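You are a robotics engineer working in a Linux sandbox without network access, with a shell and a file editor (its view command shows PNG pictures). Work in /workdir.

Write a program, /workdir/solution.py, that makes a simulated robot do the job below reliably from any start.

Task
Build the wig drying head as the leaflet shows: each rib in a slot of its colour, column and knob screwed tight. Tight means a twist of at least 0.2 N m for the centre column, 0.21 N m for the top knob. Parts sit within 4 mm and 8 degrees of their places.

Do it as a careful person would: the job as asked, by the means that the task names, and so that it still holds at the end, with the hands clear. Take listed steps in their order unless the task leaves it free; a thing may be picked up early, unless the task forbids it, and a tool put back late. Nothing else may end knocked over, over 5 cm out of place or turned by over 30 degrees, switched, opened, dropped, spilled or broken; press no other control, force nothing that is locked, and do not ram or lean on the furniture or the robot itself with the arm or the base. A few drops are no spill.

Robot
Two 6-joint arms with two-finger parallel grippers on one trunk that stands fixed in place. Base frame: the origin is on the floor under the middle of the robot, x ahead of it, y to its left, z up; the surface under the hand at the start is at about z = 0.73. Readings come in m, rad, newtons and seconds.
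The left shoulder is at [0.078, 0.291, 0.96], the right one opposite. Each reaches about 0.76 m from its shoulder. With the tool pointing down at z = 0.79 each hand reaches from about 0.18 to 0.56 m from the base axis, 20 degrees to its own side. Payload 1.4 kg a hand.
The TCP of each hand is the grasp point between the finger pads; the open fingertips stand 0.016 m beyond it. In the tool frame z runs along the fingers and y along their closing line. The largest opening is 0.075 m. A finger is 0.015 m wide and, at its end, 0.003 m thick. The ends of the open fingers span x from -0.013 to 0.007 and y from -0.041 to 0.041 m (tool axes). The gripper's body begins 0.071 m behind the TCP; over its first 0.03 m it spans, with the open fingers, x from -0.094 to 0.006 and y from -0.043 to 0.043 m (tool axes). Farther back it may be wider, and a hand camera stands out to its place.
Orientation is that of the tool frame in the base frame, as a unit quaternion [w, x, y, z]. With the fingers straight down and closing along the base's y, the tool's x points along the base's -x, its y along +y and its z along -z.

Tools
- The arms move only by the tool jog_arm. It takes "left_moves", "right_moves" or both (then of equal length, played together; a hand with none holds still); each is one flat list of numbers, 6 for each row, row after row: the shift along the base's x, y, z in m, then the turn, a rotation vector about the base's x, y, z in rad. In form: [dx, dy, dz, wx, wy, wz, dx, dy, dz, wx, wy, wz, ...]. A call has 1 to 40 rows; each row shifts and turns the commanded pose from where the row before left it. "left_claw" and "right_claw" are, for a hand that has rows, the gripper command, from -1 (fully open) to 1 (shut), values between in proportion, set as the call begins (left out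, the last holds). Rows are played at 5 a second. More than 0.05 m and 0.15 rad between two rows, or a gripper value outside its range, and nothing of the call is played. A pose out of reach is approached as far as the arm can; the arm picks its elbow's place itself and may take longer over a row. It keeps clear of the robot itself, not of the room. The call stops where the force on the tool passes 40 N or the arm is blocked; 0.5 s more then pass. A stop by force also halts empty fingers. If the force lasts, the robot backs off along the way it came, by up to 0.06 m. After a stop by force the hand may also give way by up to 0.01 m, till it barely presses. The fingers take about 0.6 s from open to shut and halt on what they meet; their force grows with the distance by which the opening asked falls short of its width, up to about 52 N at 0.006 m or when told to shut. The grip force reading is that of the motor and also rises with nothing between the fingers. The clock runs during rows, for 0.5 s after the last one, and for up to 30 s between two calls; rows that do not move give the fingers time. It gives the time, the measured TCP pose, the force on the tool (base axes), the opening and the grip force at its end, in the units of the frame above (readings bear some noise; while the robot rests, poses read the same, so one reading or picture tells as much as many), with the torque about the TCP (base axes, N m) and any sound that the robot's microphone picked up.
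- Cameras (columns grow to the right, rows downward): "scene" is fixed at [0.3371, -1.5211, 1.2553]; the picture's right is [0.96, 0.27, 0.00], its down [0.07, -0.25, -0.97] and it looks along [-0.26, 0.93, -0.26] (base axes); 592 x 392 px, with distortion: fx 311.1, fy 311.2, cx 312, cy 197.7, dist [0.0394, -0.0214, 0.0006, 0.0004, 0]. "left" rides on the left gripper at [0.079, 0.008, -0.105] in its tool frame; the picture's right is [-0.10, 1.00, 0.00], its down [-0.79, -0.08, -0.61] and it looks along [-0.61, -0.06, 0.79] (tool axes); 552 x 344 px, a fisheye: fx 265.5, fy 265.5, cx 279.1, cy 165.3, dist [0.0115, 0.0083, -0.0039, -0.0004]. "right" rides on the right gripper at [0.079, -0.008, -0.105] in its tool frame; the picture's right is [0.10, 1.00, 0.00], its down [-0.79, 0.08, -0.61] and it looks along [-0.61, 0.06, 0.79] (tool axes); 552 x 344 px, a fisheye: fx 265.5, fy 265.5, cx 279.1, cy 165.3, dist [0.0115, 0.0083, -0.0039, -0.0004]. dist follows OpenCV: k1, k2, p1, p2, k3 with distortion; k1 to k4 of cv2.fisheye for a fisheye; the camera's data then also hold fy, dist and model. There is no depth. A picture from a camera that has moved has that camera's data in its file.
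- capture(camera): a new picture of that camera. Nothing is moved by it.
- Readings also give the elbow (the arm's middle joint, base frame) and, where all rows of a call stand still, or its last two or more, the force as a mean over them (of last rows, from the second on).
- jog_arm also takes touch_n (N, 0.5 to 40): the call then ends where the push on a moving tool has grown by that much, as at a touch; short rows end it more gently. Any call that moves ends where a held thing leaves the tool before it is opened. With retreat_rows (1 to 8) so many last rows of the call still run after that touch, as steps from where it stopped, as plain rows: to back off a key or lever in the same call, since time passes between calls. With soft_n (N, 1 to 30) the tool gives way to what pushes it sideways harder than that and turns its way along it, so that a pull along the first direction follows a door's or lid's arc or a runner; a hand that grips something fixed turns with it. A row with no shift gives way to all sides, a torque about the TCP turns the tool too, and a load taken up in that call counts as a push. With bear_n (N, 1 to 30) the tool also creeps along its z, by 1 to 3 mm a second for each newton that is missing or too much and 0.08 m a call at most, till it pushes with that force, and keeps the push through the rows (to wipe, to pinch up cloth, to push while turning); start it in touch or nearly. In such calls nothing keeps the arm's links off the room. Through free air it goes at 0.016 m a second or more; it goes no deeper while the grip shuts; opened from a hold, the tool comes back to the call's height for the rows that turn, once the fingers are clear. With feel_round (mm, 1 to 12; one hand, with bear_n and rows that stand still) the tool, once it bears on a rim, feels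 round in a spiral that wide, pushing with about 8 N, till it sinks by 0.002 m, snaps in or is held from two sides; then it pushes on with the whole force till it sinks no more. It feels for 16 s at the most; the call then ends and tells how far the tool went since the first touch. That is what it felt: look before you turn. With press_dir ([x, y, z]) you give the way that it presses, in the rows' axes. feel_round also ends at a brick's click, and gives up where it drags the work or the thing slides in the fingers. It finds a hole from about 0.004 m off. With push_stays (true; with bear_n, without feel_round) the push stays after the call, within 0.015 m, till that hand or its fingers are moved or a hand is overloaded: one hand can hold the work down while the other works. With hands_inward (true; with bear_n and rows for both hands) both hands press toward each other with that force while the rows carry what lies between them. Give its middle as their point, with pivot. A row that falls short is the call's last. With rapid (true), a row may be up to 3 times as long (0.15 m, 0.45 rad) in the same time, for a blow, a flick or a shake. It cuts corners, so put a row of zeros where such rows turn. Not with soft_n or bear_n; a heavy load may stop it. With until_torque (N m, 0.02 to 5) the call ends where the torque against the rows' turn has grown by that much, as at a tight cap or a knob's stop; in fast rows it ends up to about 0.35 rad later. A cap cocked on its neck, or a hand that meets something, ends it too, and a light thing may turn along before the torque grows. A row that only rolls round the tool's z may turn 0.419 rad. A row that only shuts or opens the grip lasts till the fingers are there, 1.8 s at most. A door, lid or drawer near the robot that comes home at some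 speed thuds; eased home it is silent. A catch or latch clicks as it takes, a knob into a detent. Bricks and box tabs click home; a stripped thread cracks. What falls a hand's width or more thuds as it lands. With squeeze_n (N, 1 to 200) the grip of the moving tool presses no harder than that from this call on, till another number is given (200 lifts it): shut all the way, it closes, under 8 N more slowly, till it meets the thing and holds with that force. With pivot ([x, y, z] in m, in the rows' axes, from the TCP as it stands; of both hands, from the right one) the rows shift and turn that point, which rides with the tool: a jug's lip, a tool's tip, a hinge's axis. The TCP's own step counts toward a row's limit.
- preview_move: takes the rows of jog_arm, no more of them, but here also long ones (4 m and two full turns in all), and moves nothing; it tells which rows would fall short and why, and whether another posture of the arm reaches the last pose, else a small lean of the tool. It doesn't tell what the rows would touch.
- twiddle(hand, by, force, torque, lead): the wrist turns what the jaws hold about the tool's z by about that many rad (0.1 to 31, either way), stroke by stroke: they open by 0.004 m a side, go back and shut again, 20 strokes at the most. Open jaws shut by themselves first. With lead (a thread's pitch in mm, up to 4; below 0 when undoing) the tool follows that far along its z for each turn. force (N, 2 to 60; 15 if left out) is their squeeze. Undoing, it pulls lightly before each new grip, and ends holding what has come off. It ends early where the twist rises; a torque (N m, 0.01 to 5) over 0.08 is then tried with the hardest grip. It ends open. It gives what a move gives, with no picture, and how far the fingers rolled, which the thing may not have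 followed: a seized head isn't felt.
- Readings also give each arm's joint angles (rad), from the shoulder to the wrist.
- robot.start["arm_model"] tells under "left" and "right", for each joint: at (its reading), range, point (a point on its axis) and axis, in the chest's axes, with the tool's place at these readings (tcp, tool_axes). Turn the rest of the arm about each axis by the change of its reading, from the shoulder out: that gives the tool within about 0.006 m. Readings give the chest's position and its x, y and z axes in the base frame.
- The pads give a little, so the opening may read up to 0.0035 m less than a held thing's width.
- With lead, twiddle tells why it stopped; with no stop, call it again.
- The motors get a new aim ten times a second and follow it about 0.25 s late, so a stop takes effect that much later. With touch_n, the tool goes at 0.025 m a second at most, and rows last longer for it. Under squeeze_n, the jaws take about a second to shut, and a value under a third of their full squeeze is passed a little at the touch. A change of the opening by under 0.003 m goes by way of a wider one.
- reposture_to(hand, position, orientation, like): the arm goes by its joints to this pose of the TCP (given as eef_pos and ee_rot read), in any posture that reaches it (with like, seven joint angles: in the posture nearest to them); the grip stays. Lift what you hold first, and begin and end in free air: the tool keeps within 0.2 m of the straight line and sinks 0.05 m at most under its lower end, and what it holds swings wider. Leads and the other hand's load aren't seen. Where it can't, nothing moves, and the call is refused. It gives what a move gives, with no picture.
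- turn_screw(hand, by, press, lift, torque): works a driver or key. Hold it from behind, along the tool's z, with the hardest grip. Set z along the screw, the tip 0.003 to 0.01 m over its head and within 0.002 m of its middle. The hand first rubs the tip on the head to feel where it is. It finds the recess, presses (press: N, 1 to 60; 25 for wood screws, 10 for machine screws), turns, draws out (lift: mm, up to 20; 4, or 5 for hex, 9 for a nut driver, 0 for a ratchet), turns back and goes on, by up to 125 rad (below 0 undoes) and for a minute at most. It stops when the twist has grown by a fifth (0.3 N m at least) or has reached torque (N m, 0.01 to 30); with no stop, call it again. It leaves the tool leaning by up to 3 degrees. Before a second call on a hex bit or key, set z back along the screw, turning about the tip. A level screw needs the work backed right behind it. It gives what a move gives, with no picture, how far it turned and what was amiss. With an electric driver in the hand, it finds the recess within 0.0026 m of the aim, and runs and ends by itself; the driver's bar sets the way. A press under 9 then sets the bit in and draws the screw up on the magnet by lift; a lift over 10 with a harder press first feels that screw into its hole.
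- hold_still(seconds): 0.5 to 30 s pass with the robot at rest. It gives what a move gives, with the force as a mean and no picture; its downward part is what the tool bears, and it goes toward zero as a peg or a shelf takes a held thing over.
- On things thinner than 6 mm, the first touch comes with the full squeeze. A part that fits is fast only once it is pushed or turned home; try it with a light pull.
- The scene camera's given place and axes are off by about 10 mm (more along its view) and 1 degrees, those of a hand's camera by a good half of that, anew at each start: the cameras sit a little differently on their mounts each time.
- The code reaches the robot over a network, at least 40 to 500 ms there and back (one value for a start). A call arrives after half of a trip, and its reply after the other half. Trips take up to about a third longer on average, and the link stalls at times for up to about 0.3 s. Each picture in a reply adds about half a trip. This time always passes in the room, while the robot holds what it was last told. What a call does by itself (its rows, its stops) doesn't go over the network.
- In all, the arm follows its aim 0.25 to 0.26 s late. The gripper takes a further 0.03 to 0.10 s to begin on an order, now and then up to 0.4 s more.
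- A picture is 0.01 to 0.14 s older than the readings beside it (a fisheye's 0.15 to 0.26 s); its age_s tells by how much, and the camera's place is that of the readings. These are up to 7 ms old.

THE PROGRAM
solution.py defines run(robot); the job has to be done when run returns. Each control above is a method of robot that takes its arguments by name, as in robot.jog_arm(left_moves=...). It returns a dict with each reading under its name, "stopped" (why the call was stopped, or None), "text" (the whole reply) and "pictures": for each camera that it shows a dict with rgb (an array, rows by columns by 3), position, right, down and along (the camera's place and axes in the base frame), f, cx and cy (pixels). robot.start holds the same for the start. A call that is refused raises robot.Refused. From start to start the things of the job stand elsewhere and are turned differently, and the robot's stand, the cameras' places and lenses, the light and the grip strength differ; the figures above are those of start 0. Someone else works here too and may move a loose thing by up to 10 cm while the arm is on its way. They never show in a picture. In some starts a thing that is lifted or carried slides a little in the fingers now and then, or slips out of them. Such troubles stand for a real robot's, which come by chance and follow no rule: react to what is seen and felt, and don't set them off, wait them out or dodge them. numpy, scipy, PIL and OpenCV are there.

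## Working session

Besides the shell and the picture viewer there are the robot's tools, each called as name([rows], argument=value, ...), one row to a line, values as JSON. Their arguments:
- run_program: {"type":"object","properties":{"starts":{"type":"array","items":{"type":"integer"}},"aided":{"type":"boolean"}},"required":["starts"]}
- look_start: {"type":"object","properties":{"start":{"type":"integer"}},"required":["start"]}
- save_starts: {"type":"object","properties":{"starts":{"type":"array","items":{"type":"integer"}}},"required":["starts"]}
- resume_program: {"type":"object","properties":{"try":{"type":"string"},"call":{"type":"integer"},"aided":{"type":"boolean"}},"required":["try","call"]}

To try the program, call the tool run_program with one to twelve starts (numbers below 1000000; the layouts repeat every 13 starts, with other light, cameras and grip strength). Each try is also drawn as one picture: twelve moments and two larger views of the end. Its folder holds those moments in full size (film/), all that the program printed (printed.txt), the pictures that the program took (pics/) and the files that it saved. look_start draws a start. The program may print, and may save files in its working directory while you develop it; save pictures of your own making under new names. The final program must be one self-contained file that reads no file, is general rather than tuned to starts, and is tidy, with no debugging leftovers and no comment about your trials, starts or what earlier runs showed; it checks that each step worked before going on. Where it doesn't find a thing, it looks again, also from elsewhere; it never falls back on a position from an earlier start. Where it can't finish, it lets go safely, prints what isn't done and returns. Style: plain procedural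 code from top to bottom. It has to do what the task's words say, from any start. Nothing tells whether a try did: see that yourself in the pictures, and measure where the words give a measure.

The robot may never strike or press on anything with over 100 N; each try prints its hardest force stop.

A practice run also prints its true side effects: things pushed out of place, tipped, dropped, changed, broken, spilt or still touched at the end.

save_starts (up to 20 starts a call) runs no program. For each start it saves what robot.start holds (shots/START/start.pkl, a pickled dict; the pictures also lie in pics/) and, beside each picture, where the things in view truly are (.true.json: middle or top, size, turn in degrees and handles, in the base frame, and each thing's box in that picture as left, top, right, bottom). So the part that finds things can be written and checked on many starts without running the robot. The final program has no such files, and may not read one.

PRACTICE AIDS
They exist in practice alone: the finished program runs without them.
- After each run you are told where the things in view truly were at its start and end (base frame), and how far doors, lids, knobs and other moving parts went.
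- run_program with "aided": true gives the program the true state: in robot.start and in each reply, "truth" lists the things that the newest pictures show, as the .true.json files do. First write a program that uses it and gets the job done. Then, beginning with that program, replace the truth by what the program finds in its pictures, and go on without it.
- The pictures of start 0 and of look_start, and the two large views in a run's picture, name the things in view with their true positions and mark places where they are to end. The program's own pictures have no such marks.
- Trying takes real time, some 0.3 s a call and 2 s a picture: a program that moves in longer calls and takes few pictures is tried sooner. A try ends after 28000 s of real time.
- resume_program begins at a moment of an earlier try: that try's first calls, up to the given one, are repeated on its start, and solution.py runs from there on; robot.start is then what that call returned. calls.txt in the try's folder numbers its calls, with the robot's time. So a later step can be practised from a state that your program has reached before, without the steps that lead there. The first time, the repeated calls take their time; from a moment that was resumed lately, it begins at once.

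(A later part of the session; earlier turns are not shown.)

View /workdir/v/a.png

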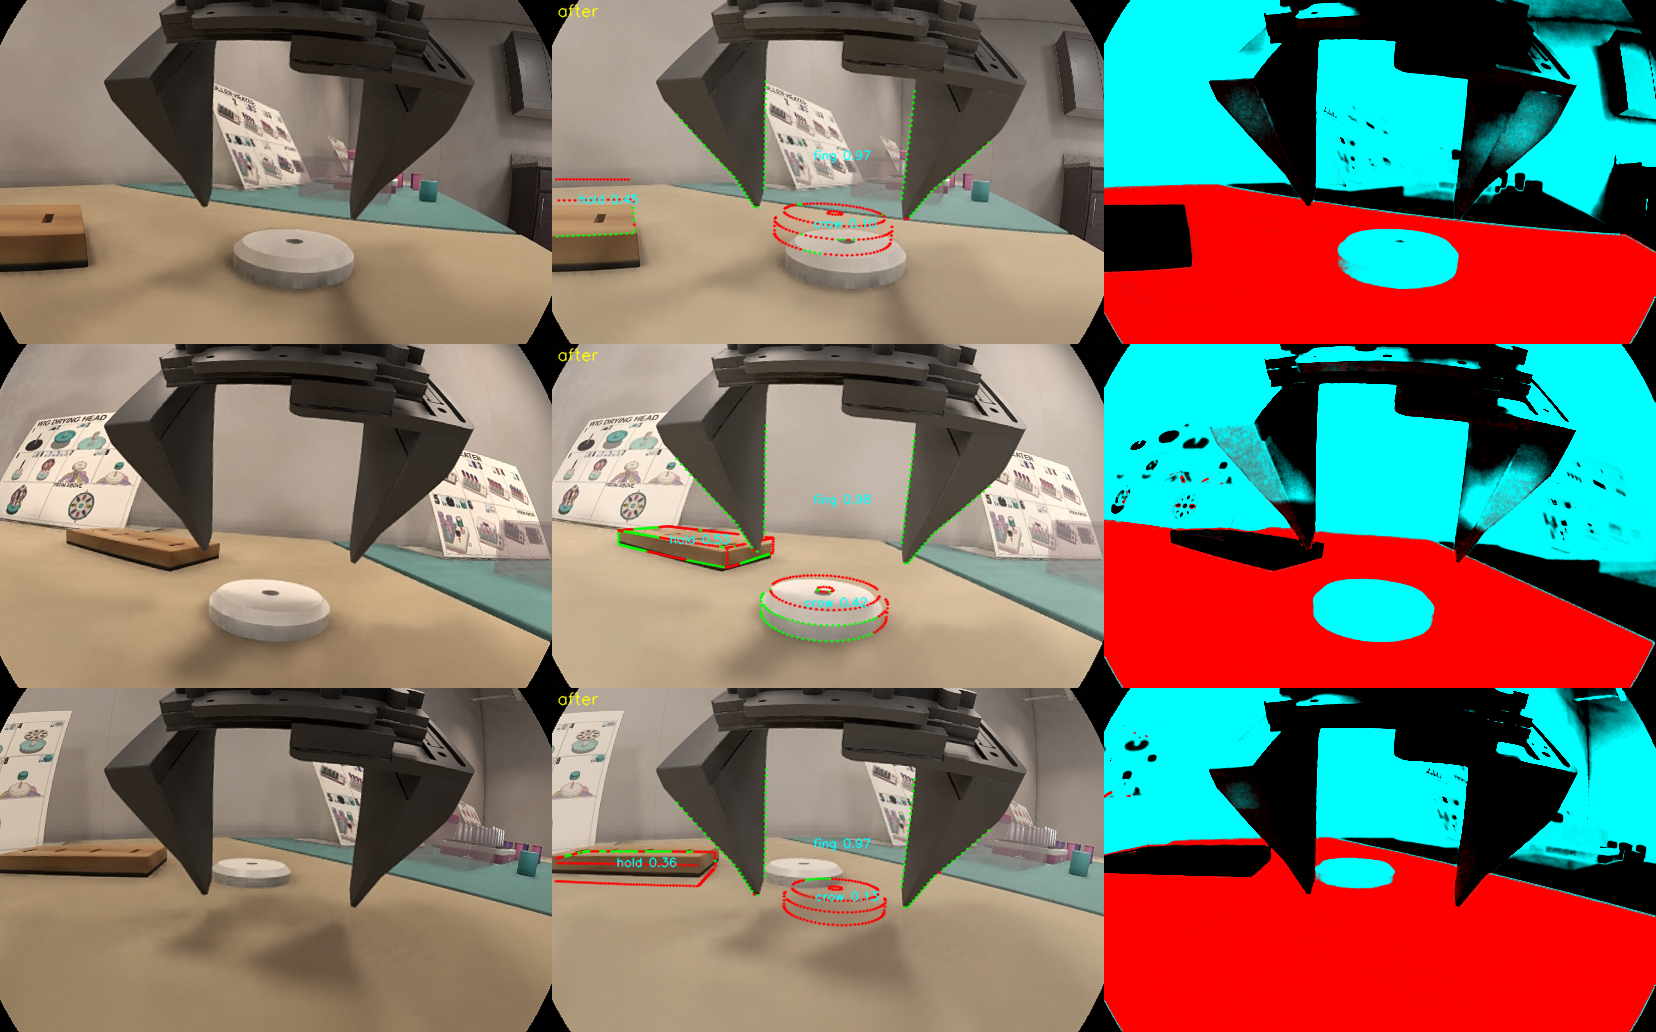

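```bash
cd /workdir && wc -l src/*.py && cat ed.py && grep -n "^def \|^class " src/*.py | awk -F: '{printf "%s:%s %s\n",substr($1,5,1),$2,$3}' | cut -c1-60 | paste - - - | column -t -s$'\t' | cut -c1-190
```

```text
   392 src/a_base.py
   368 src/b_vision.py
   207 src/c_find.py
   354 src/d_motion.py
   111 src/e_search.py
   719 src/f_handle.py
   117 src/g_run.py
  2268 total
def sub(path,a,b,n=1):
    path=path if '/' in path else [f for f in __import__('glob').glob('/workdir/src/%s_*.py'%path)][0]
    s=open(path).read(); assert s.count(a)>=1,(path,a); assert n==0 or s.count(a)==1,('many',path,a); open(path,'w').write(s.replace(a,b))
def redo(path,name,new):
    """replace a whole top-level def"""
    import re,glob
    path=glob.glob('/workdir/src/%s_*.py'%path)[0]; s=open(path).read()
    m=re.search(r'^def %s\(.*?(?=\n\n\n|\Z)'%name,s,re.S|re.M); assert m,name
    tail=s[m.end():]
    open(path,'w').write(s[:m.start()]+new.strip('\n')+(tail if tail else '\n') if new.strip() else s[:m.start()]+tail.lstrip('\n'))bash: column: command not found
```

```bash
cd /workdir && cat src/b_vision.py
```

```text
# ---------------------------------------------------------------- pictures

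# log(red / green) and log(blue / green) against the table's colour, and their spread
CHROMA = {"teal": (-.85, .2, .4), "purple": (.22, .68, .24), "pink": (.62, .53, .24), "yellow": (.1, -.7, .3),
          "wood": (.18, -.19, .12), "white": (-.05, .15, .13), "black": (-.07, .19, .2)}


def blind_view(hand):
    """A hand camera's view as the filter expects it, without a picture."""
    return dict(S["lens"][hand], eye=pose(S["camera"][hand]))


def view_of(hand, picture):
    soft = cv2.GaussianBlur((picture["rgb"].astype(np.float32) / 255) ** 2.2, (0, 0), .6)
    view = dict(blind_view(hand), light=soft)
    if hand not in S["table_colour"]:
        spots = np.array([(x, y, TABLE) for x in np.arange(.3, .62, .01) for y in np.arange(-.15, .3, .01)])
        spots = spots[shows(view, spots, obstacles_to_sight())]
        S["table_colour"][hand] = np.median(sample(soft, project(view, spots)), 0) ** (1 / 2.2) + .01
    view["tint"] = np.log((soft ** (1 / 2.2) + .01) / S["table_colour"][hand])
    return view


def bend(view, angle):
    return np.polyval(list(view["k"][::-1]) + [1], angle * angle)


def project(view, P):
    X = (P - view["eye"][:3, 3]) @ view["eye"][:3, :3]
    r = np.hypot(X[..., 0], X[..., 1]) + 1e-12
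    angle = np.arctan2(r, X[..., 2])
    return X[..., :2] * (angle * bend(view, np.minimum(angle, 1.3)) / r)[..., None] * view["f"] + view["centre"]


def rays(view, uv):
    m = (uv - view["centre"]) / view["f"]
    angle = bent = norm(m, axis=-1) + 1e-12
    for _ in range(6):
        angle = bent / bend(view, angle)
    return np.c_[m * (np.sin(angle) / bent)[:, None], np.cos(angle)] @ view["eye"][:3, :3].T


def in_picture(view, uv):
    return ((uv > 3) & (uv < view["size"] - 4)).all(-1) & (norm((uv - view["centre"]) / view["f"], axis=-1) < 1.08)


def sample(image, uv):
    n = uv.size // 2
    m = np.zeros((n // 500 + 1, 500, 2), np.float32)
    m.reshape(-1, 2)[:n] = uv.reshape(-1, 2)
    values = cv2.remap(image, m, None, cv2.INTER_LINEAR, borderMode=cv2.BORDER_REPLICATE)
    return values.reshape((-1,) + image.shape[2:])[:n].reshape(uv.shape[:-1] + image.shape[2:])


def likeness(view, colour):
    """How much each pixel looks like the colour, from 0 to 1."""
    if colour not in view:
        tint = view["tint"]
        bright = np.exp(tint.mean(2))
        red, blue = tint[..., 0] - tint[..., 1], tint[..., 2] - tint[..., 1]
        if colour == "any":
            like = np.ones_like(bright)
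        elif colour == "table":
            like = np.exp(-np.hypot(red / .12, blue / .075) ** 4) * np.clip((bright - .25) / .15, 0, 1)
        else:
            if colour == "white":  # it may lie in a shadow, and is then as much darker as the table round it
                table = likeness(view, "table")
                bright /= ((cv2.blur(bright * table, (61, 61)) + .02) / (cv2.blur(table, (61, 61)) + .02)).clip(.5, 1)
            off = np.hypot(red - CHROMA[colour][0], blue - CHROMA[colour][1]) / CHROMA[colour][2]
            lit = {"black": (.75 - bright) / .25, "white": (bright - .42) / .12}.get(colour, (bright - .08) / .12)
            like = np.exp(-(off / 1.5) ** 4) * np.clip(lit, 0, 1) * (1 - likeness(view, "table"))
        view[colour] = like.astype(np.float32)
    return view[colour]


TRUNK = hull([(x, y, z) for x in (-60, 165) for y in (-430, 430) for z in (795, 850)])


def obstacles_to_sight(things=None):
    solids = [(np.eye(4), TRUNK)]
    for hand in HANDS:
        T = pose(S["tool"][hand])
        solids += [(T, p) for p in gripper_shape(S["arm"][hand]["opening"])[1]]
    for thing in S["things"] if things is None else things:
        solids += [(pose(thing), p) for p in thing["shape"] if "planes" in p]
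    return solids


def shows(view, P, solids):
    """Which points lie in the picture with nothing in front of them."""
    eye = view["eye"][:3, 3]
    seen = in_picture(view, project(view, P))
    middles = np.array([put(T, piece["middle"]) for T, piece in solids]) - eye
    radii = np.array([piece["radius"] for _, piece in solids])
    ahead = np.clip(unit(P - eye) @ middles.T, 0, norm(P - eye, axis=1)[:, None])
    close = (middles ** 2).sum(1) - 2 * ahead * (unit(P - eye) @ middles.T) + ahead ** 2 < radii ** 2
    for (T, piece), near in zip(solids, close.T):
        k = np.flatnonzero(seen & near)
        if not len(k):
            continue
        back = inv(T)
        Q, e, planes = put(back, P[k]), put(back, eye), piece["planes"]
        a, b = Q @ planes[:, :3].T + planes[:, 3], planes[:, :3] @ e + planes[:, 3]
        t = a / np.where(a == b, 1e-12, a - b)
        enter = np.maximum(np.where(b <= a, t, 0).max(1, initial=0), .002 / norm(e - Q, axis=1))
        leave = np.where(b > a, t, 1).min(1, initial=1)
        hit = enter < leave
        if hit.any() and "grid" in piece:
            steps = int(((leave - enter) * norm(e - Q, axis=1))[hit].max() / .002) + 2
            along = np.linspace(enter[hit], leave[hit], steps, axis=1)[..., None]
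            hit[hit] = (distance(piece, Q[hit, None] + along * (e - Q[hit, None])) <= 0).any(1)
        seen[k[hit]] = False
    return seen


def in_sight(view, thing):
    """The share of a thing that nothing else hides."""
    others = [t for t in S["things"] if not rides_on(t, thing)]
    points = put(pose(thing), thing["shape"][0]["edges"][::4, :3]) + UP * MM
    return shows(view, points, obstacles_to_sight(others)).mean()


def outline(view, node, shape, solids):
    """The points of a shape's edges that the view should show, with their normals in the picture."""
    T = pose(node)
    eye = put(inv(T), view["eye"][:3, 3])
    rows, colours = [], []
    for piece in (p for p in shape if "edges" in p):
        edges = [piece["edges"]]
        for a, b in piece["walls"]:
            for s in (-1, 1):
                t = np.arctan2(eye[1], eye[0]) + s * np.arccos(min(1, a[0] / np.hypot(*eye[:2])))
                n = np.array([np.cos(t), np.sin(t), 0])
                edges.append(line(n * a[0] + UP * a[1], n * b[0] + UP * b[1], n, n))
        rows += edges
        colours += [piece["colour"]] * sum(map(len, edges))
    E = np.vstack(rows)
    P, n1, n2 = E[:, :3], E[:, 6:9], E[:, 9:12]
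    far = norm(eye - P, axis=1)
    facing = np.c_[(n1 * (eye - P)).sum(1), (n2 * (eye - P)).sum(1)] / far[:, None]
    face_px = np.where(facing > 0, facing * E[:, 12:] / far[:, None] * view["f"][0], 99).min(1)
    plain = (n1 == n2).all(1)
    crease = (facing > 0).all(1) & ~plain
    weight = np.select([plain, crease, (facing > 0).any(1)], [1, .5 * (face_px > 3), np.where(face_px > 2.5, 1, .4)])
    uv = project(view, put(T, P))
    along = project(view, put(T, P + E[:, 3:6] * MM)) - uv
    outside = put(T, P + unit(n1 + n2) * .6 * MM)
    normal = unit(along)[:, ::-1] * [1, -1]
    normal *= np.sign(((project(view, outside) - uv) * normal).sum(1))[:, None]
    keep = (weight > 0) & (norm(along, axis=1) * far > .25 * MM * view["f"][0])
    weight = weight * np.minimum(1, norm(along, axis=1) * 1.5)  # points that crowd together count less
    keep[keep] = shows(view, outside[keep], solids)
    return dict(node=node, P=P[keep], normal=normal[keep], weight=weight[keep], colour=np.array(colours)[keep],
                crease=crease[keep], rim=(~crease & (np.array(colours) == colours[0]))[keep])


def own_colour(view, edge, uv):
    """The likeness of pixels uv (one row for each edge point) to the colour of that point."""
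    like = np.zeros(uv.shape[:-1])
    for colour in set(edge["colour"]):
        k = edge["colour"] == colour
        like[k] = sample(likeness(view, colour), uv[k])
    return like


def filling(view, edge, shifts):
    """For shifts of an outline in the picture: how much more its colours show inside it than outside."""
    k = np.flatnonzero(edge["rim"])[::1 + edge["rim"].sum() // 120]
    uv = project(view, put(pose(edge["node"]), edge["P"][k]))
    score = np.zeros(len(shifts))
    for depth in (-3.5, -1.2, 1.2, 3.5) if len(k) else ():
        at = (uv + depth * edge["normal"][k])[:, None] + shifts
        score -= np.sign(depth) * own_colour(view, dict(colour=edge["colour"][k]), at).mean(0) / 2
    return score


def match_roughly(view, edge, reach):
    """Aims an outline's middle at the shift in the picture at which its colours fill it best."""
    steps = np.linspace(-reach, reach, 2 * int(np.clip(reach / 1.5, 1, 30)) + 1)
    shifts = np.stack(np.meshgrid(steps, steps), -1).reshape(-1, 2)
    score = filling(view, edge, shifts) * (1 - .15 * (shifts ** 2).sum(1) / reach ** 2)
    P = np.tile(edge["P"].sum(0) / max(len(edge["P"]), 1), (2, 1))
    return dict(node=edge["node"], P=P, normal=np.eye(2), weight=np.ones(2), good=1, score=score.max(),
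                hit=project(view, put(pose(edge["node"]), P)) + shifts[np.argmax(score)])


def match(view, edge, reach):
    """Aims each point of an outline at the best step in colour along its normal."""
    uv, n = project(view, put(pose(edge["node"]), edge["P"])), edge["normal"]
    steps = np.arange(-reach - 1.5, reach + 1.6, .5)
    at = uv[:, None] + steps[:, None] * n[:, None]
    light = sum(sample(view["light"], at + k * n[:, None, ::-1] * [.7, -.7]) for k in (-1, 0, 1)) / 3
    jump = norm(light[:, 4:] - light[:, :-4], axis=-1)
    peak = (jump[:, 1:-1] >= jump[:, :-2]) & (jump[:, 1:-1] > jump[:, 2:])
    a, b = light[:, 5:-1], light[:, 1:-5]
    contrast = (norm(a - b, axis=-1) / ((a + b).mean(-1) + .006)) ** 2
    inside, outside = (own_colour(view, edge, at[:, 3:-3] + side * n[:, None]) for side in (-1.8, 1.8))
    change = (inside - outside).clip(0) * ~edge["crease"][:, None]
    good = peak * contrast / (contrast + .058 - .05 * change) * (.1 + .6 * inside + .3 * change)
    i, k = np.arange(len(uv)), np.argmax(good * np.exp(-.5 * (steps[3:-3] / reach) ** 2), 1)
    before, top, after = jump[i, k], jump[i, k + 1], jump[i, k + 2]
    fine = .25 * (before - after) / np.minimum(before - 2 * top + after, -1e-6) * peak[i, k]
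    edge["hit"], edge["good"] = uv + (steps[3:-3][k] + fine)[:, None] * n, good[i, k]


def sensitivity(view, edge):
    """An outline's pixels, and how the filter's state moves them along their normals."""
    P = put(pose(edge["node"]), edge["P"])
    uv = project(view, P)
    if "slope" not in edge:
        slope = ((project(view, P[:, None] + np.eye(3) * 1e-5) - uv[:, None]) * edge["normal"][:, None]).sum(2) / 1e-5
        twist = twist_of(edge["node"]) - twist_of(S["camera"][view["hand"]])
        edge.update(slope=np.c_[slope, cross(P, slope)], twist=twist)
    return uv, edge["slope"], edge["twist"]


def solve(view, edges, spread, robust=True):
    """One Gauss-Newton step of the filter's correction; gives the covariance after it."""
    H, g = np.zeros_like(S["P"]), np.zeros_like(S["x"])
    for edge in edges:
        uv, J, twist = sensitivity(view, edge)
        miss = edge["miss"] = ((uv - edge["hit"]) * edge["normal"]).sum(1)
        w = edge["weight"] * edge["good"] / (1 + robust * (miss / spread) ** 2) ** 2 / spread ** 2
        w /= 1 + edge["weight"].sum() / 60  # errors of the model are shared by neighbouring points
        weighed = J.T * w
        weighed -= np.outer(weighed.sum(1), w) / (w.sum() + 1 / .15 ** 2)  # blur may swell a whole outline
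        H += twist.T @ (weighed @ J) @ twist
        g += twist.T @ (weighed @ miss)
    P = np.linalg.solve(np.eye(len(g)) + S["P"] @ H, S["P"])
    S["x"] = P @ (H @ S["x"] - g)
    view["eye"] = pose(S["camera"][view["hand"]])
    return P


def fit(view, nodes, widest=90):
    """Fits the nodes' outlines to the view. Gives them, the filter's correction and its covariance."""
    hand = view["hand"]
    view["eye"] = pose(S["camera"][hand])

    def outlines():
        solids = obstacles_to_sight()
        load = [(np.eye(4), TRUNK)] + [(pose(t), t["shape"][0]) for t in S["things"] if t is S["held"][hand]]
        found = [outline(view, n, n["shape"], solids) if "shape" in n else
                 outline(view, n, gripper_shape(S["arm"][hand]["opening"])[0], load) for n in nodes]
        return [e for e in found if e["weight"].sum() > 6]

    def unsure(edge):
        _, J, twist = sensitivity(view, edge)
        return np.sqrt(((J @ (twist @ P @ twist.T)) * J).sum(1).mean())

    edges, rough, P = outlines(), [], S["P"]
    for edge in sorted(edges, key=lambda e: ("shape" in e["node"], -e["weight"].sum())):
        if unsure(edge) > 2.2:
            middle = match_roughly(view, edge, min(3.5 * unsure(edge), widest))
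            rough += [middle] * int(middle["score"] > .2)
            P = solve(view, rough, 1.5, robust=False)
    edges = outlines() if rough else edges
    wide = [10] * int(max(map(unsure, edges), default=0) > 3)
    for reach in wide + [6, 4, 2.5, 2]:
        if reach == 2.5:
            edges = outlines()
        for edge in edges:
            match(view, edge, reach)
        for _ in range(2):
            P = solve(view, edges, max(.6, .4 * reach - .3))
    for edge in edges:
        rim = edge["weight"] * edge["rim"] + 1e-9
        edge["support"] = np.average(np.minimum(edge["good"] * 2, 1) * (np.abs(edge["miss"]) < 1.2), weights=rim)
    worth = sum(np.sum(e["weight"] * e["good"] * np.exp(-e["miss"] ** 2)) / np.sqrt(e["weight"].sum()) for e in edges)
    result = dict(edges=edges, x=S["x"], P=P, worth=worth, view=view)
    S["x"] = 0 * S["x"]
    view["eye"] = pose(S["camera"][hand])
    return result


def leak(view, edge):
    """How much of a thing's colour shows just outside its fitted outline, where there should be none."""
    heights = edge["hit"] @ edge["normal"].T
    outermost = edge["rim"] & (np.diag(heights) > heights.max(0) - 3)
    return own_colour(view, edge, edge["hit"] + 5 * edge["normal"])[outermost].sum() / max(outermost.sum(), 1)


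def foresee(hand, nodes):
    """The filter's covariance as it would be after a look at the nodes."""
    view, solids = blind_view(hand), obstacles_to_sight()
    edges = [outline(view, node, node["shape"], solids) for node in nodes]
    for edge in edges:
        edge.update(hit=project(view, put(pose(edge["node"]), edge["P"])), good=.7)
    return solve(view, [e for e in edges if e["weight"].sum() > 6], .6)


def accept(result):
    """Takes a fit over into the nodes, and notes in them how well the view bore them out."""
    for node in S["nodes"]:
        x = result["x"][node["at"]]
        if "bias" in node:
            node["bias"] = node["bias"] + x
        else:
            node["place"] = node["place"] @ frame(x[:3], rot(x[3:]))
    for edge in result["edges"]:
        edge["node"]["support"] = edge["support"]
    S["P"] = (result["P"] + result["P"].T) / 2
    result["view"]["eye"] = pose(S["camera"][result["view"]["hand"]])


def find_fingers(view):
    """Learns from the fingers how a hand's camera sits on its mount, starting from several distances to them."""
    camera, fits = S["camera"][view["hand"]], []
    doubt(camera, 8, .5)
    for depth in np.linspace(-.021, .021, 7):
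        camera["place"] = camera["told"] @ level(z=depth)
        fits.append((fit(view, [camera["parent"]]), camera["place"]))
    result, camera["place"] = max(fits, key=lambda option: option[0]["worth"])
    accept(result)
    camera["found"] = camera["parent"]["support"] > .65


def follow_slip(view, thing, result):
    """Tries a held part that fits badly at other angles in the fingers. Gives the fit that is to be believed."""
    sure, options = S["P"].copy(), [(result["worth"] + .8, thing["place"], result)]
    doubt(thing, 8, 6, add=True)
    for angle in np.radians(np.arange(-36, 37, 12)):
        thing["place"] = turned(options[0][1], [0, angle, 0], UP * .009)
        again = fit(view, [edge["node"] for edge in result["edges"]])
        if (backing(again["edges"], thing) or 0) > .65:
            options.append((again["worth"] - abs(angle), thing["place"], again))
    _, thing["place"], best = max(options, key=lambda option: option[0])
    if best is result:
        S["P"] = sure
    return best


def believe(view):
    """Corrects the filter by a view; where things fit badly, tries again with more doubt about them."""
    tool = S["tool"][view["hand"]]
    for thing in S["things"]:
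        thing["support"] = None
    result = fit(view, [tool] + S["things"])
    poor = [e["node"] for e in result["edges"]
            if e["support"] < .55 and e["weight"].sum() > 25 and "shape" in e["node"]]
    if poor:
        sure = S["P"].copy()
        doubt(tool, 3, .6, add=True)
        for thing in poor:
            doubt(thing, *thing["play"], add=True)
        again = fit(view, [tool] + S["things"])
        if again["worth"] > result["worth"] + .8:
            result = again
        else:
            S["P"] = sure
    for thing in poor:
        if thing["parent"].get("name") == "fingers" and (backing(result["edges"], thing) or 1) < .5:
            result = follow_slip(view, thing, result)
    for edge in result["edges"]:
        edge["node"]["support"] = edge["support"]
    unseen = [e for e in result["edges"] if e["support"] <= .3]
    if unseen:
        result = fit(view, [e["node"] for e in result["edges"] if e["support"] > .3])
    accept(result)
    return result["edges"] + unseen


def backing(edges, thing):
    """How well fitted outlines bear out a thing and all that it carries; None if they show too little of it."""
    family = [e for e in edges if rides_on(e["node"], thing)]
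    weights = [e["weight"].sum() for e in family]
    return np.average([e["support"] for e in family], weights=weights) if family else None
```

```bash
cd /workdir && cat src/f_handle.py | sed -n 1,400p
```

```text
# ---------------------------------------------------------------- choosing how to hold a part

PINCH = level(z=-.009)  # from the point that the fingertips close on to the tool
ROUND = {"dish": (8, 33), "sleeve": (22, 32), "hub": (16, 35.6), "column": (78, 24.7), "crown": (1.5, 67.6),
         "knob": (3.5, 30)}  # the height down to which the fingertips reach on a part and its width there, in mm
SPINS = range(0, 360, 15)
HAND_OVER = 1.2  # the cost of changing hands, on the scale of the costs of cramped poses
# For each part: what it goes onto, the height of its seat there, the heights above the seat at which it first
# touches, at which it is free and at which it comes to rest by itself, and the height of its own mouth, in mm.
Mount = namedtuple("Mount", "base seat touch free rest mouth")
MOUNTS = {"dish": Mount("foot", 15.9, 82.4, 96, 0, 0), "sleeve": Mount("foot", 33.9, 64.4, 78, 0, 0),
          "hub": Mount("foot", 74, 24.3, 38, 0, 0), "column": Mount("foot", 99.9, 12.1, 12.1, 5.2, 0),
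          "crown": Mount("column", 97, 18, 25, 0, 7), "knob": Mount("column", 110.8, 11.2, 11.2, 8, 0),
          **dict.fromkeys(BULGE, Mount("hub", 0, 12, 12, 0, 0))}


def round_grip(floor, spin, pitch):
    height = floor - put(pointing([0, 0, 0], 0, pitch), [(-4.5, 0, 7.5), (9.5, 0, 7.5)])[:, 2].min()
    return pointing([0, 0, height * MM], spin, pitch)


def width_of(name):
    return (ROUND[name][1] if name in ROUND else 5) * MM


def grips(name):
    """Ways to hold a part: tool poses in its own axes, the width between the fingers, and a cost for each."""
    if name in ROUND:
        floor, ways = ROUND[name][0], []
        for pitch in (-45, -37, -30, -20, -10, 0, 10, 20, 30, 35, 40, 44, 48, 60, 75, 90):
            ways += [(round_grip(floor, spin, pitch), abs(pitch) / 150) for spin in SPINS]
    else:
        profile, ways = rib_profile(name), []
        for outer, inner in RIB_SPANS:
            x, z = (profile[outer] + profile[inner]) / 2 * MM
            ways += [(pointing([x, 0, z], heading, pitch) @ level(z=.004), z * 4 + abs(pitch) / 300)
                     for heading in (0, 180) for pitch in range(-20, 101, 10)]
        ways += [(pointing([0, 0, .012], 0, pitch), 1) for pitch in range(100, 261, 20)]  # by the tab, in passing
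    return np.array([way[0] for way in ways]) @ PINCH, width_of(name), np.array([way[1] for way in ways])


def opening_for(width):
    return min(OPEN, width + .016)


def drawn_back(T, length=.045):
    return T @ level(z=-length)


def standing_cost(hand, poses, opening, aim, least=.0012):
    """A cost for each stack of poses that the hand is to pass through, the first being at the thing aimed for."""
    Q, room = joints_for(hand, poses)
    Q, room = Q.reshape(len(poses), -1, 6), room.reshape(len(poses), -1).min(1)
    cost = np.where(room > .04, .06 / np.maximum(room, .04), np.inf)
    for k in range(Q.shape[1]):
        good = np.flatnonzero(cost < np.inf)
        if len(good):
            gaps = clearance(hand, Q[good, k], opening, np.zeros((0, 3)), skip=aim, fine=k == 0)
            cost[good] += np.where((gaps > [.0005, least, 0]).all(1), (.003 / (gaps[:, 1:] + .002)).sum(1), np.inf)
    return cost


def pick_cost(hand, thing, G, width):
    T = pose(thing) @ G
    return standing_cost(hand, np.stack([T, drawn_back(T), shifted(T, UP * .022)], 1), opening_for(width), [])


def place_cost(hand, thing, seats, G, width):
    """The cost of mounting a part, for each grip and each of its seats."""
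    how = MOUNTS[thing["name"]]
    T = (pose(the(how.base)) @ shifted(np.array(seats), UP * how.rest * MM)[None] @ G[:, None]).reshape(-1, 4, 4)
    poses = np.stack([T, drawn_back(T, .035), shifted(T, UP * (how.free - how.rest + 15) * MM)], 1)
    least = .004 if thing["name"] in BULGE and len(G) > 1 else .0012
    return standing_cost(hand, poses, min(OPEN, width + .008), [thing], least).reshape(len(G), -1)


def apart(held, G, width):
    """How near the two grippers come if one holds a part by the grip held and the other takes it by each of G."""
    points = gripper_skin(round(opening_for(width) / MM), False)
    points = np.vstack([points, [(.1, 0, -.11), (.08, 0, -.085), (0, 0, -.2)]])
    tree = cKDTree(np.vstack([put(held, points), put(drawn_back(held), points)]))
    return np.minimum(*(tree.query(put(T, points), distance_upper_bound=.05)[0].min(1) for T in (G, drawn_back(G))))


def meeting(giver, thing, held, grip):
    """A pose of the giving hand at which a part can change hands with room in all joints; None if there is none."""
    taker, dice, width = OTHER[giver], S["dice"], width_of(thing["name"])
    side = 1 if giver == "left" else -1
    low, high = np.array([.33, -.15, .98, -130, 0, -110]), np.array([.52, .15, 1.14, 30, 120, 110])

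    def rated(spots):
        T = np.array([pointing(s[:3], s[3] * side, s[4]) @ level(yaw=s[5]) for s in spots])
        U = T @ inv(held) @ grip
        room = np.minimum(joints_for(giver, T)[1], joints_for(taker, U)[1]).clip(max=.5)
        return room - np.maximum(outward(T), outward(U)).clip(min=1) + 1, T, U

    spots = dice.uniform(low, high, (700, 6))
    for spread in (.12, .06):
        best = spots[np.argsort(-rated(spots)[0])[:12]]
        nearby = np.repeat(best, 15, 0) + dice.normal(0, spread, (180, 6)) * (high - low)
        spots = np.clip(np.vstack([best, nearby]), low, high)
    room, T, U = rated(spots)
    for k in np.argsort(-room)[:20]:
        QT, giving = joints_for(giver, [T[k], drawn_back(T[k])])
        QU, taking = joints_for(taker, [U[k], drawn_back(U[k])])
        if min(*giving, *taking) > .12:
            load = put(inv(held), thing["shape"][0]["corners"])
            gaps = [clearance(giver, QT, load=load), clearance(taker, QU, opening_for(width))]
            if (np.vstack(gaps) > [.04, .03, .015]).all():
                if clearance(taker, QU, opening_for(width), skip=[thing], rival=QT[0])[:, 2].min() > .002:
                    return T[k]
    return None


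def alike(G, grip):
    return norm(gap(G, grip) * [1, 1, 1, .03, .03, .03], axis=-1) < .014


def variety(G, cost, count=14):
    """The cheapest grips, leaving out those that are much like a cheaper one."""
    chosen = []
    for k in np.argsort(cost)[:np.sum(cost < np.inf)]:
        if not any(alike(G[other], G[k]) for other in chosen):
            chosen.append(k)
    return chosen[:count]


def keeper_of(thing):
    return next((hand for hand in HANDS if thing["parent"] is S["tool"][hand]), None)


def shunned(thing, hand, G):
    """A cost for grips that are much like those with which the hand has failed on this part."""
    return sum(.6 * alike(G, grip) for failed, grip in thing["failed"] if failed == hand)


def choose(thing, seats):
    """Plans the hands and grips that take a part to a seat, or nearer to one: one (hand, grip) or two in turn."""
    name, keeper = thing["name"], keeper_of(thing)
    G, width, liking = grips(name)
    if keeper:
        now = [level(yaw=spin) @ inv(thing["place"]) for spin in (SPINS if name in ROUND else [0])]
        picks = {hand: np.full(len(G) + len(now), np.inf) for hand in HANDS}
        picks[keeper][len(G)] = 0
        G, liking = np.concatenate([G, now]), np.r_[liking, np.zeros(len(now))]
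    else:
        picks = {hand: pick_cost(hand, thing, G, width) + liking / 2 + shunned(thing, hand, G) for hand in HANDS}
    places = {hand: place_cost(hand, thing, seats, G, width) + liking[:, None] for hand in HANDS}
    if name in ROUND and name != "hub":  # a round part may end turned any way
        places = {hand: np.repeat(cost.reshape(-1, len(SPINS)).min(1), len(SPINS))[:, None]
                  for hand, cost in places.items()}
    ease = 0
    if name in BULGE:  # seats that the other ribs can't be taken to in one hand are filled first
        others = [t for t in named(name) if t is not thing and not t["seated"]]
        direct = [(pick_cost(hand, t, G, width)[:, None] + places[hand]).min(0) for t in others for hand in HANDS]
        ease = HAND_OVER + 2 - np.min(direct + [np.full(len(seats), HAND_OVER + 2)], 0)
    places = {hand: cost + ease + np.reshape(shunned(thing, hand, G), (-1, 1)) for hand, cost in places.items()}
    plans = []
    for hand in HANDS:
        total = picks[hand][:, None] + places[hand]
        grip, seat = np.unravel_index(np.argmin(total), total.shape)
        plans.append((total.min(), seat, [(hand, grip)]))
        then = places[OTHER[hand]]
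        takes = np.flatnonzero(then.min(1) < np.inf)
        if picks[hand].min() + then.min() + HAND_OVER < plans[-1][0]:
            for first in variety(G, picks[hand]):
                rooms = apart(G[first], G[takes], width).clip(max=.05)
                plans += [(picks[hand][first] + then[k].min() + HAND_OVER + .04 / room - .8, np.argmin(then[k]),
                           [(hand, first), (OTHER[hand], k)]) for k, room in zip(takes, rooms) if room > .027]
    for cost, seat, steps in sorted(plans)[:30]:
        steps = [(hand, G[k]) for hand, k in steps]
        if cost < np.inf and (len(steps) == 1 or meeting(steps[0][0], thing, steps[0][1], steps[1][1]) is not None):
            return steps, seats[seat]
    for hand in HANDS:  # else the other hand holds the part for a while, so that it can be gripped anew
        wanted = G[places[hand].min(1) < np.inf]
        for first in variety(G, picks[hand], 3) if len(wanted) else ():
            for grip in S["dice"].permutation(G[apart(G[first], G, width) > .03])[:12]:
                if apart(grip, wanted, width).max() > .03 and meeting(hand, thing, G[first], grip) is not None:
                    return [(hand, G[first]), (OTHER[hand], grip)], None
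    raise Cramped(f"no way to take the {name} to its place")


# ---------------------------------------------------------------- taking and letting go

def seen(thing, *views):
    """Tells whether any of the views bears out a thing, with all that it carries."""
    known = any(thing is t for t in S["things"])
    return known and max(backing(view["edges"], thing) or 0 for view in views) > .4


def root_of(thing):
    return thing if thing["parent"] is S["table"] else root_of(thing["parent"])


def close_in(hand, thing, grip, width):
    """Brings the open fingers round a part by sight and shuts them."""
    tool, offered = S["tool"][hand], keeper_of(thing)
    planned = pose(thing) @ grip
    travel(hand, reachable(hand, drawn_back(planned))[0], opening_for(width), shoo=not offered)
    for length in (.02, 0):
        there = seen(root_of(thing) if thing["seated"] else thing, look(hand))
        if offered:
            check_hold(offered)
        if not there or norm(gap(planned, pose(thing) @ grip)[:3]) > .015:
            back_off(hand, .045 - length)
            if not offered and not there:
                lose(root_of(thing))
            raise Trouble(f"the {thing['name']} is not where it was")
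        home_in(hand, drawn_back(pose(thing) @ grip, length), .35, near=.002 + length / 4)
    set_fingers(hand, 0)
    if abs(S["arm"][hand]["opening"] + .001 - width) > .0035:
        set_fingers(hand, opening_for(width))
        back_off(hand, .045)
        raise Trouble(f"the fingers did not close on the {thing['name']}")
    place = inv(pose(tool)) @ pose(thing)
    place[1, 3] = inv(grip)[1, 3]
    attach(thing, tool, place, 1.2, 1.2, play=(5, 7))
    S["held"][hand] = thing
    S["arm"][hand]["width"] = width


def relax(hand):
    """Takes the push off the hand, so that it stays where it is when it lets go."""
    arm = S["arm"][hand]
    rows = rows_between(hand, [arm["aim"], arm["q"]], 1)
    arm.update(aim=arm["q"], goal=arm["q"], lead=np.zeros(6))
    play(hand, rows)


def let_go(hand, extra=.012):
    S["held"][hand] = None
    set_fingers(hand, min(OPEN, S["arm"][hand]["opening"] + extra))
    back_off(hand)


def holds(hand):
    return abs(S["arm"][hand]["opening"] + .001 - S["arm"][hand]["width"]) < .0035


def check_hold(hand):
    if not holds(hand):
        raise Trouble(f"the {S['held'][hand]['name']} has slipped from the fingers")


def take_hold(hand, thing, grip):
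    make_room(hand, reachable(hand, [pose(thing) @ grip, drawn_back(pose(thing) @ grip)]))
    close_in(hand, thing, grip, width_of(thing["name"]))
    relax(hand)


def pick(hand, thing, grip):
    take_hold(hand, thing, grip)
    thing["home"] = pose(thing)[:2, 3]
    glide(hand, [shifted(pose(S["tool"][hand]), UP * .024)], .25)
    check_hold(hand)


def hand_over(giver, thing, grip):
    taker = OTHER[giver]
    place = meeting(giver, thing, inv(thing["place"]), grip)
    if place is None:
        raise Trouble("no place to change hands")
    readings = reachable(giver, place)
    make_room(giver, readings)
    travel(giver, readings[0])
    check_hold(giver)
    close_in(taker, thing, grip, width_of(thing["name"]))
    relax(taker)
    let_go(giver, .016)
    check_hold(taker)


# ---------------------------------------------------------------- mounting
# Ways into a seat, in its axes. A row holds the height above the first touch and the offset in x and y (mm), the tilt
# toward x and y and the yaw (degrees), and the push along x, along y and downward (N). The part comes down tilted
# and set off, so that its low side dips in; that side is drawn against its stop, and then the part is set upright.

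ROUND_WAY = [(-1, 2, 0, 7.5, 0, 16, 0, 0, 0), (-1, 2, 0, 7.5, 0, 16, 0, 0, 2),
             (-2, -2.5, 0, 7.5, 0, 6, -2.5, 0, 2.3), (-6, -1, 0, 0, 0, 0, -.7, 0, 3)]
THREAD_WAY = [(-1, 2, 0, 7.5, 0, 32, 0, 0, 0), (-1, 2, 0, 7.5, 0, 32, 0, 0, 2), (-2, -2.5, 0, 7.5, 0, 25, -2.5, 0, 2.3),
              (-6, -1, 0, 0, 0, 20, -.7, 0, 3), (-6, 0, 0, 0, 0, 0, 0, 0, 3)]  # the last turn catches the thread
HUB_WAY = [(14, 2.5, 0, 7, 0, 0, 0, 0, 0), (14, 2.5, 0, 7, 0, 0, 0, 0, 1.5),  # over the stud, then over the post
           (11, -2, 0, 7, 0, 0, -1.6, 0, 1.5), (6, 0, 2.5, 2, 6, 0, 0, 0, 0), (-1, .5, 2.5, 2, 6, 0, 0, 0, 1.5),
           (-2, -1, -2, 2, 6, 2.5, -.6, -1.7, 2), (-4, 0, -1, 1, 3, -2.5, 0, -1, 2.5), (-7, 0, 0, 0, 0, 1, 0, 0, 2.5)]
RIB_WAY = [(0, -2.5, -3.5, 5, 6, 0, 0, 0, 0), (0, -2.5, -3.5, 5, 6, 0, 0, 0, 2.5), (-1, -2.5, 2, 5, 6, 0, 0, 2, 2.3),
           (-1, 2, .5, 5, 4, 2, 3.5, .5, 2), (-3, 1, 0, 2, 1, -2, 2.5, .3, 2.5), (-7, 0, 0, 0, 0, 0, 0, 0, 3)]


def watch(observer, thing, readings):
    """Brings the free hand's camera to where it best tells how the held part stands to its base."""
    worker, base = OTHER[observer], the(MOUNTS[thing["name"]].base)
    nodes = [t for t in S["things"] if rides_on(t, the("foot"))] + [thing]

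    def unsure(q):
        with imagining({worker: readings[0], observer: q}):
            S["P"] = expected.copy()
            P = foresee(observer, nodes)
            mouth = pose(thing)[:3, 3]
            twist = twist_of(thing) - twist_of(base)
            A = np.vstack([twist[:3] + cross(twist[3:].T, mouth).T, twist[3:] * .02])
            spread = np.diag(A @ P @ A.T) @ [1, 1, .3, 1, 1, thing["name"] not in ROUND or thing["name"] == "hub"]
        return np.sqrt(spread) + .03 * MM * np.abs(q - S["arm"][observer]["q"]).max()

    with imagining({worker: readings[0]}):
        for node in (thing, *S["tool"].values()):
            doubt(node, 2, .8, add=True)
        expected, focus = foresee(worker, nodes), pose(thing)[:3, 3] + UP * .015
    travel_to_any(observer, sorted(viewpoints(observer, focus, .19, .3, readings), key=unsure), OPEN, shoo=False)


def over_seat(thing, seat, height, x=0, y=0, tilt_x=0, tilt_y=0, yaw=0):
    """The tool pose that holds a part so many mm above and beside its seat, tilted toward x and y by degrees."""
    how = MOUNTS[thing["name"]]
    T = turned(level(yaw=yaw), np.radians([-tilt_y, tilt_x, 0]), UP * how.mouth * MM)
    return pose(the(how.base)) @ seat @ shifted(T, np.array([x, y, height]) * MM) @ inv(thing["place"])


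def standing(thing, seat):
    """Where a part's mouth is, in mm from its seat, and by how many degrees the part leans there."""
    how = MOUNTS[thing["name"]]
    T = inv(pose(the(how.base)) @ seat) @ pose(thing)
    return put(T, UP * how.mouth * MM) / MM - UP * how.mouth, np.degrees(np.arccos(min(1, T[2, 2])))


def sight(hand, thing):
    """Looks with both cameras at the held part and at the head."""
    check_hold(hand)
    foot = the("foot")
    views = [look(OTHER[hand]), look(hand)]
    if not seen(foot, *views):
        lose(foot)
        raise Trouble("the foot is not where it was")
    if not seen(thing, *views):
        raise Trouble(f"the {thing['name']} is not seen in the fingers")


def ways_in(hand, thing, seat):
    """The mirrored or turned forms of a part's way into its seat that the hand has room for, the easiest first."""
    name = thing["name"]
    how, opening = MOUNTS[name], S["arm"][hand]["opening"]
    if name in BULGE:
        way, forms = RIB_WAY, [np.diag([1, y]) for y in (1, -1)]
    elif name == "hub":
        way, forms = HUB_WAY, [np.diag([x, y]) for x in (1, -1) for y in (1, -1)]
    else:
        way, forms = THREAD_WAY if how.rest else ROUND_WAY, [level(yaw=yaw)[:2, :2] for yaw in range(0, 360, 90)]
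    way = np.vstack([np.r_[how.free - how.touch + 7, way[0][1:]], way]) + how.touch * np.eye(9)[0]
    for share in (1, .6, .3):  # of the tilts; less of them where there is no room
        ways = np.array([way @ block_diag(1, form, form * share, share, form, 1) for form in forms])
        poses = np.array([[over_seat(thing, seat, *row[:6]) for row in way[::-1]] for way in ways])
        cost = standing_cost(hand, poses, opening, [thing], least=.0005)
        if name in BULGE:  # a rib's top leans away from its neighbours if it can
            edges, seated = thing["shape"][0]["edges"], [t for t in S["things"] if t["seated"]]
            top = put(poses[:, -2] @ thing["place"], edges[edges[:, 2] > .05, :3])
            cost += .01 / (gaps_to_things(top, np.zeros(top.shape[1]), seated) + .002)
        if cost.min() < np.inf:
            return ways[np.argsort(cost)][:np.sum(cost < np.inf)]
    raise Cramped(f"no room to start the {name}")


def sweep(hand, thing, seat, way):
    """Readings that the hand passes through: just over a seat, high over it, in it, drawn back and on a way in."""
    how = MOUNTS[thing["name"]]
    poses = [over_seat(thing, seat, height) for height in (how.touch + 6, how.free + 15, how.rest)]
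    poses += [drawn_back(poses[2], .035)] + [over_seat(thing, seat, *row[:6]) for row in way[[2, -4, -3]]]
    return reachable(hand, poses)


def follow(hand, thing, seat, way, speed):
    axes = (pose(the(MOUNTS[thing["name"]].base)) @ seat)[:3, :3]
    Q = reachable(hand, [over_seat(thing, seat, *row[:6]) for row in way])
    drive(hand, Q, speed, push=(way[:, 6:] * [1, 1, -1]) @ axes.T, halts=True)


def sits(thing, seat):
    off, lean = standing(thing, seat)
    most = 7 if thing["name"] in BULGE else 5  # a rib has play in its slot
    return norm(off[:2]) < 3.5 and abs(off[2] - MOUNTS[thing["name"]].rest) < 3 and lean < most


def push_home(hand, thing, seat):
    """Slides a part that has started down its seat, and rocks it if it sticks. Tells whether it has arrived."""
    how, stuck = MOUNTS[thing["name"]], 0
    height = standing(thing, seat)[0][2]
    while stuck < 3 and height < how.touch - 1 - stuck:
        goal = max(how.rest - 2, height - (10 if stuck or height > how.touch - 6 else 100))
        if stuck:
            way = [(goal, 0, 0, x * stuck, y * stuck, 2 * x * y * stuck, 0, 0, 4 + stuck)
                   for x, y in ((1, 1), (-1, 1), (-1, -1), (1, -1), (0, 0))]
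            follow(hand, thing, seat, np.array(way), .15)
        else:
            glide(hand, [over_seat(thing, seat, goal)], .25, push=-3 * UP)
        check_hold(hand)
        if standing(thing, seat)[0][2] < how.rest + 3:
            look(OTHER[hand])
            if sits(thing, seat):
                return True
        height, before = standing(thing, seat)[0][2], height
```

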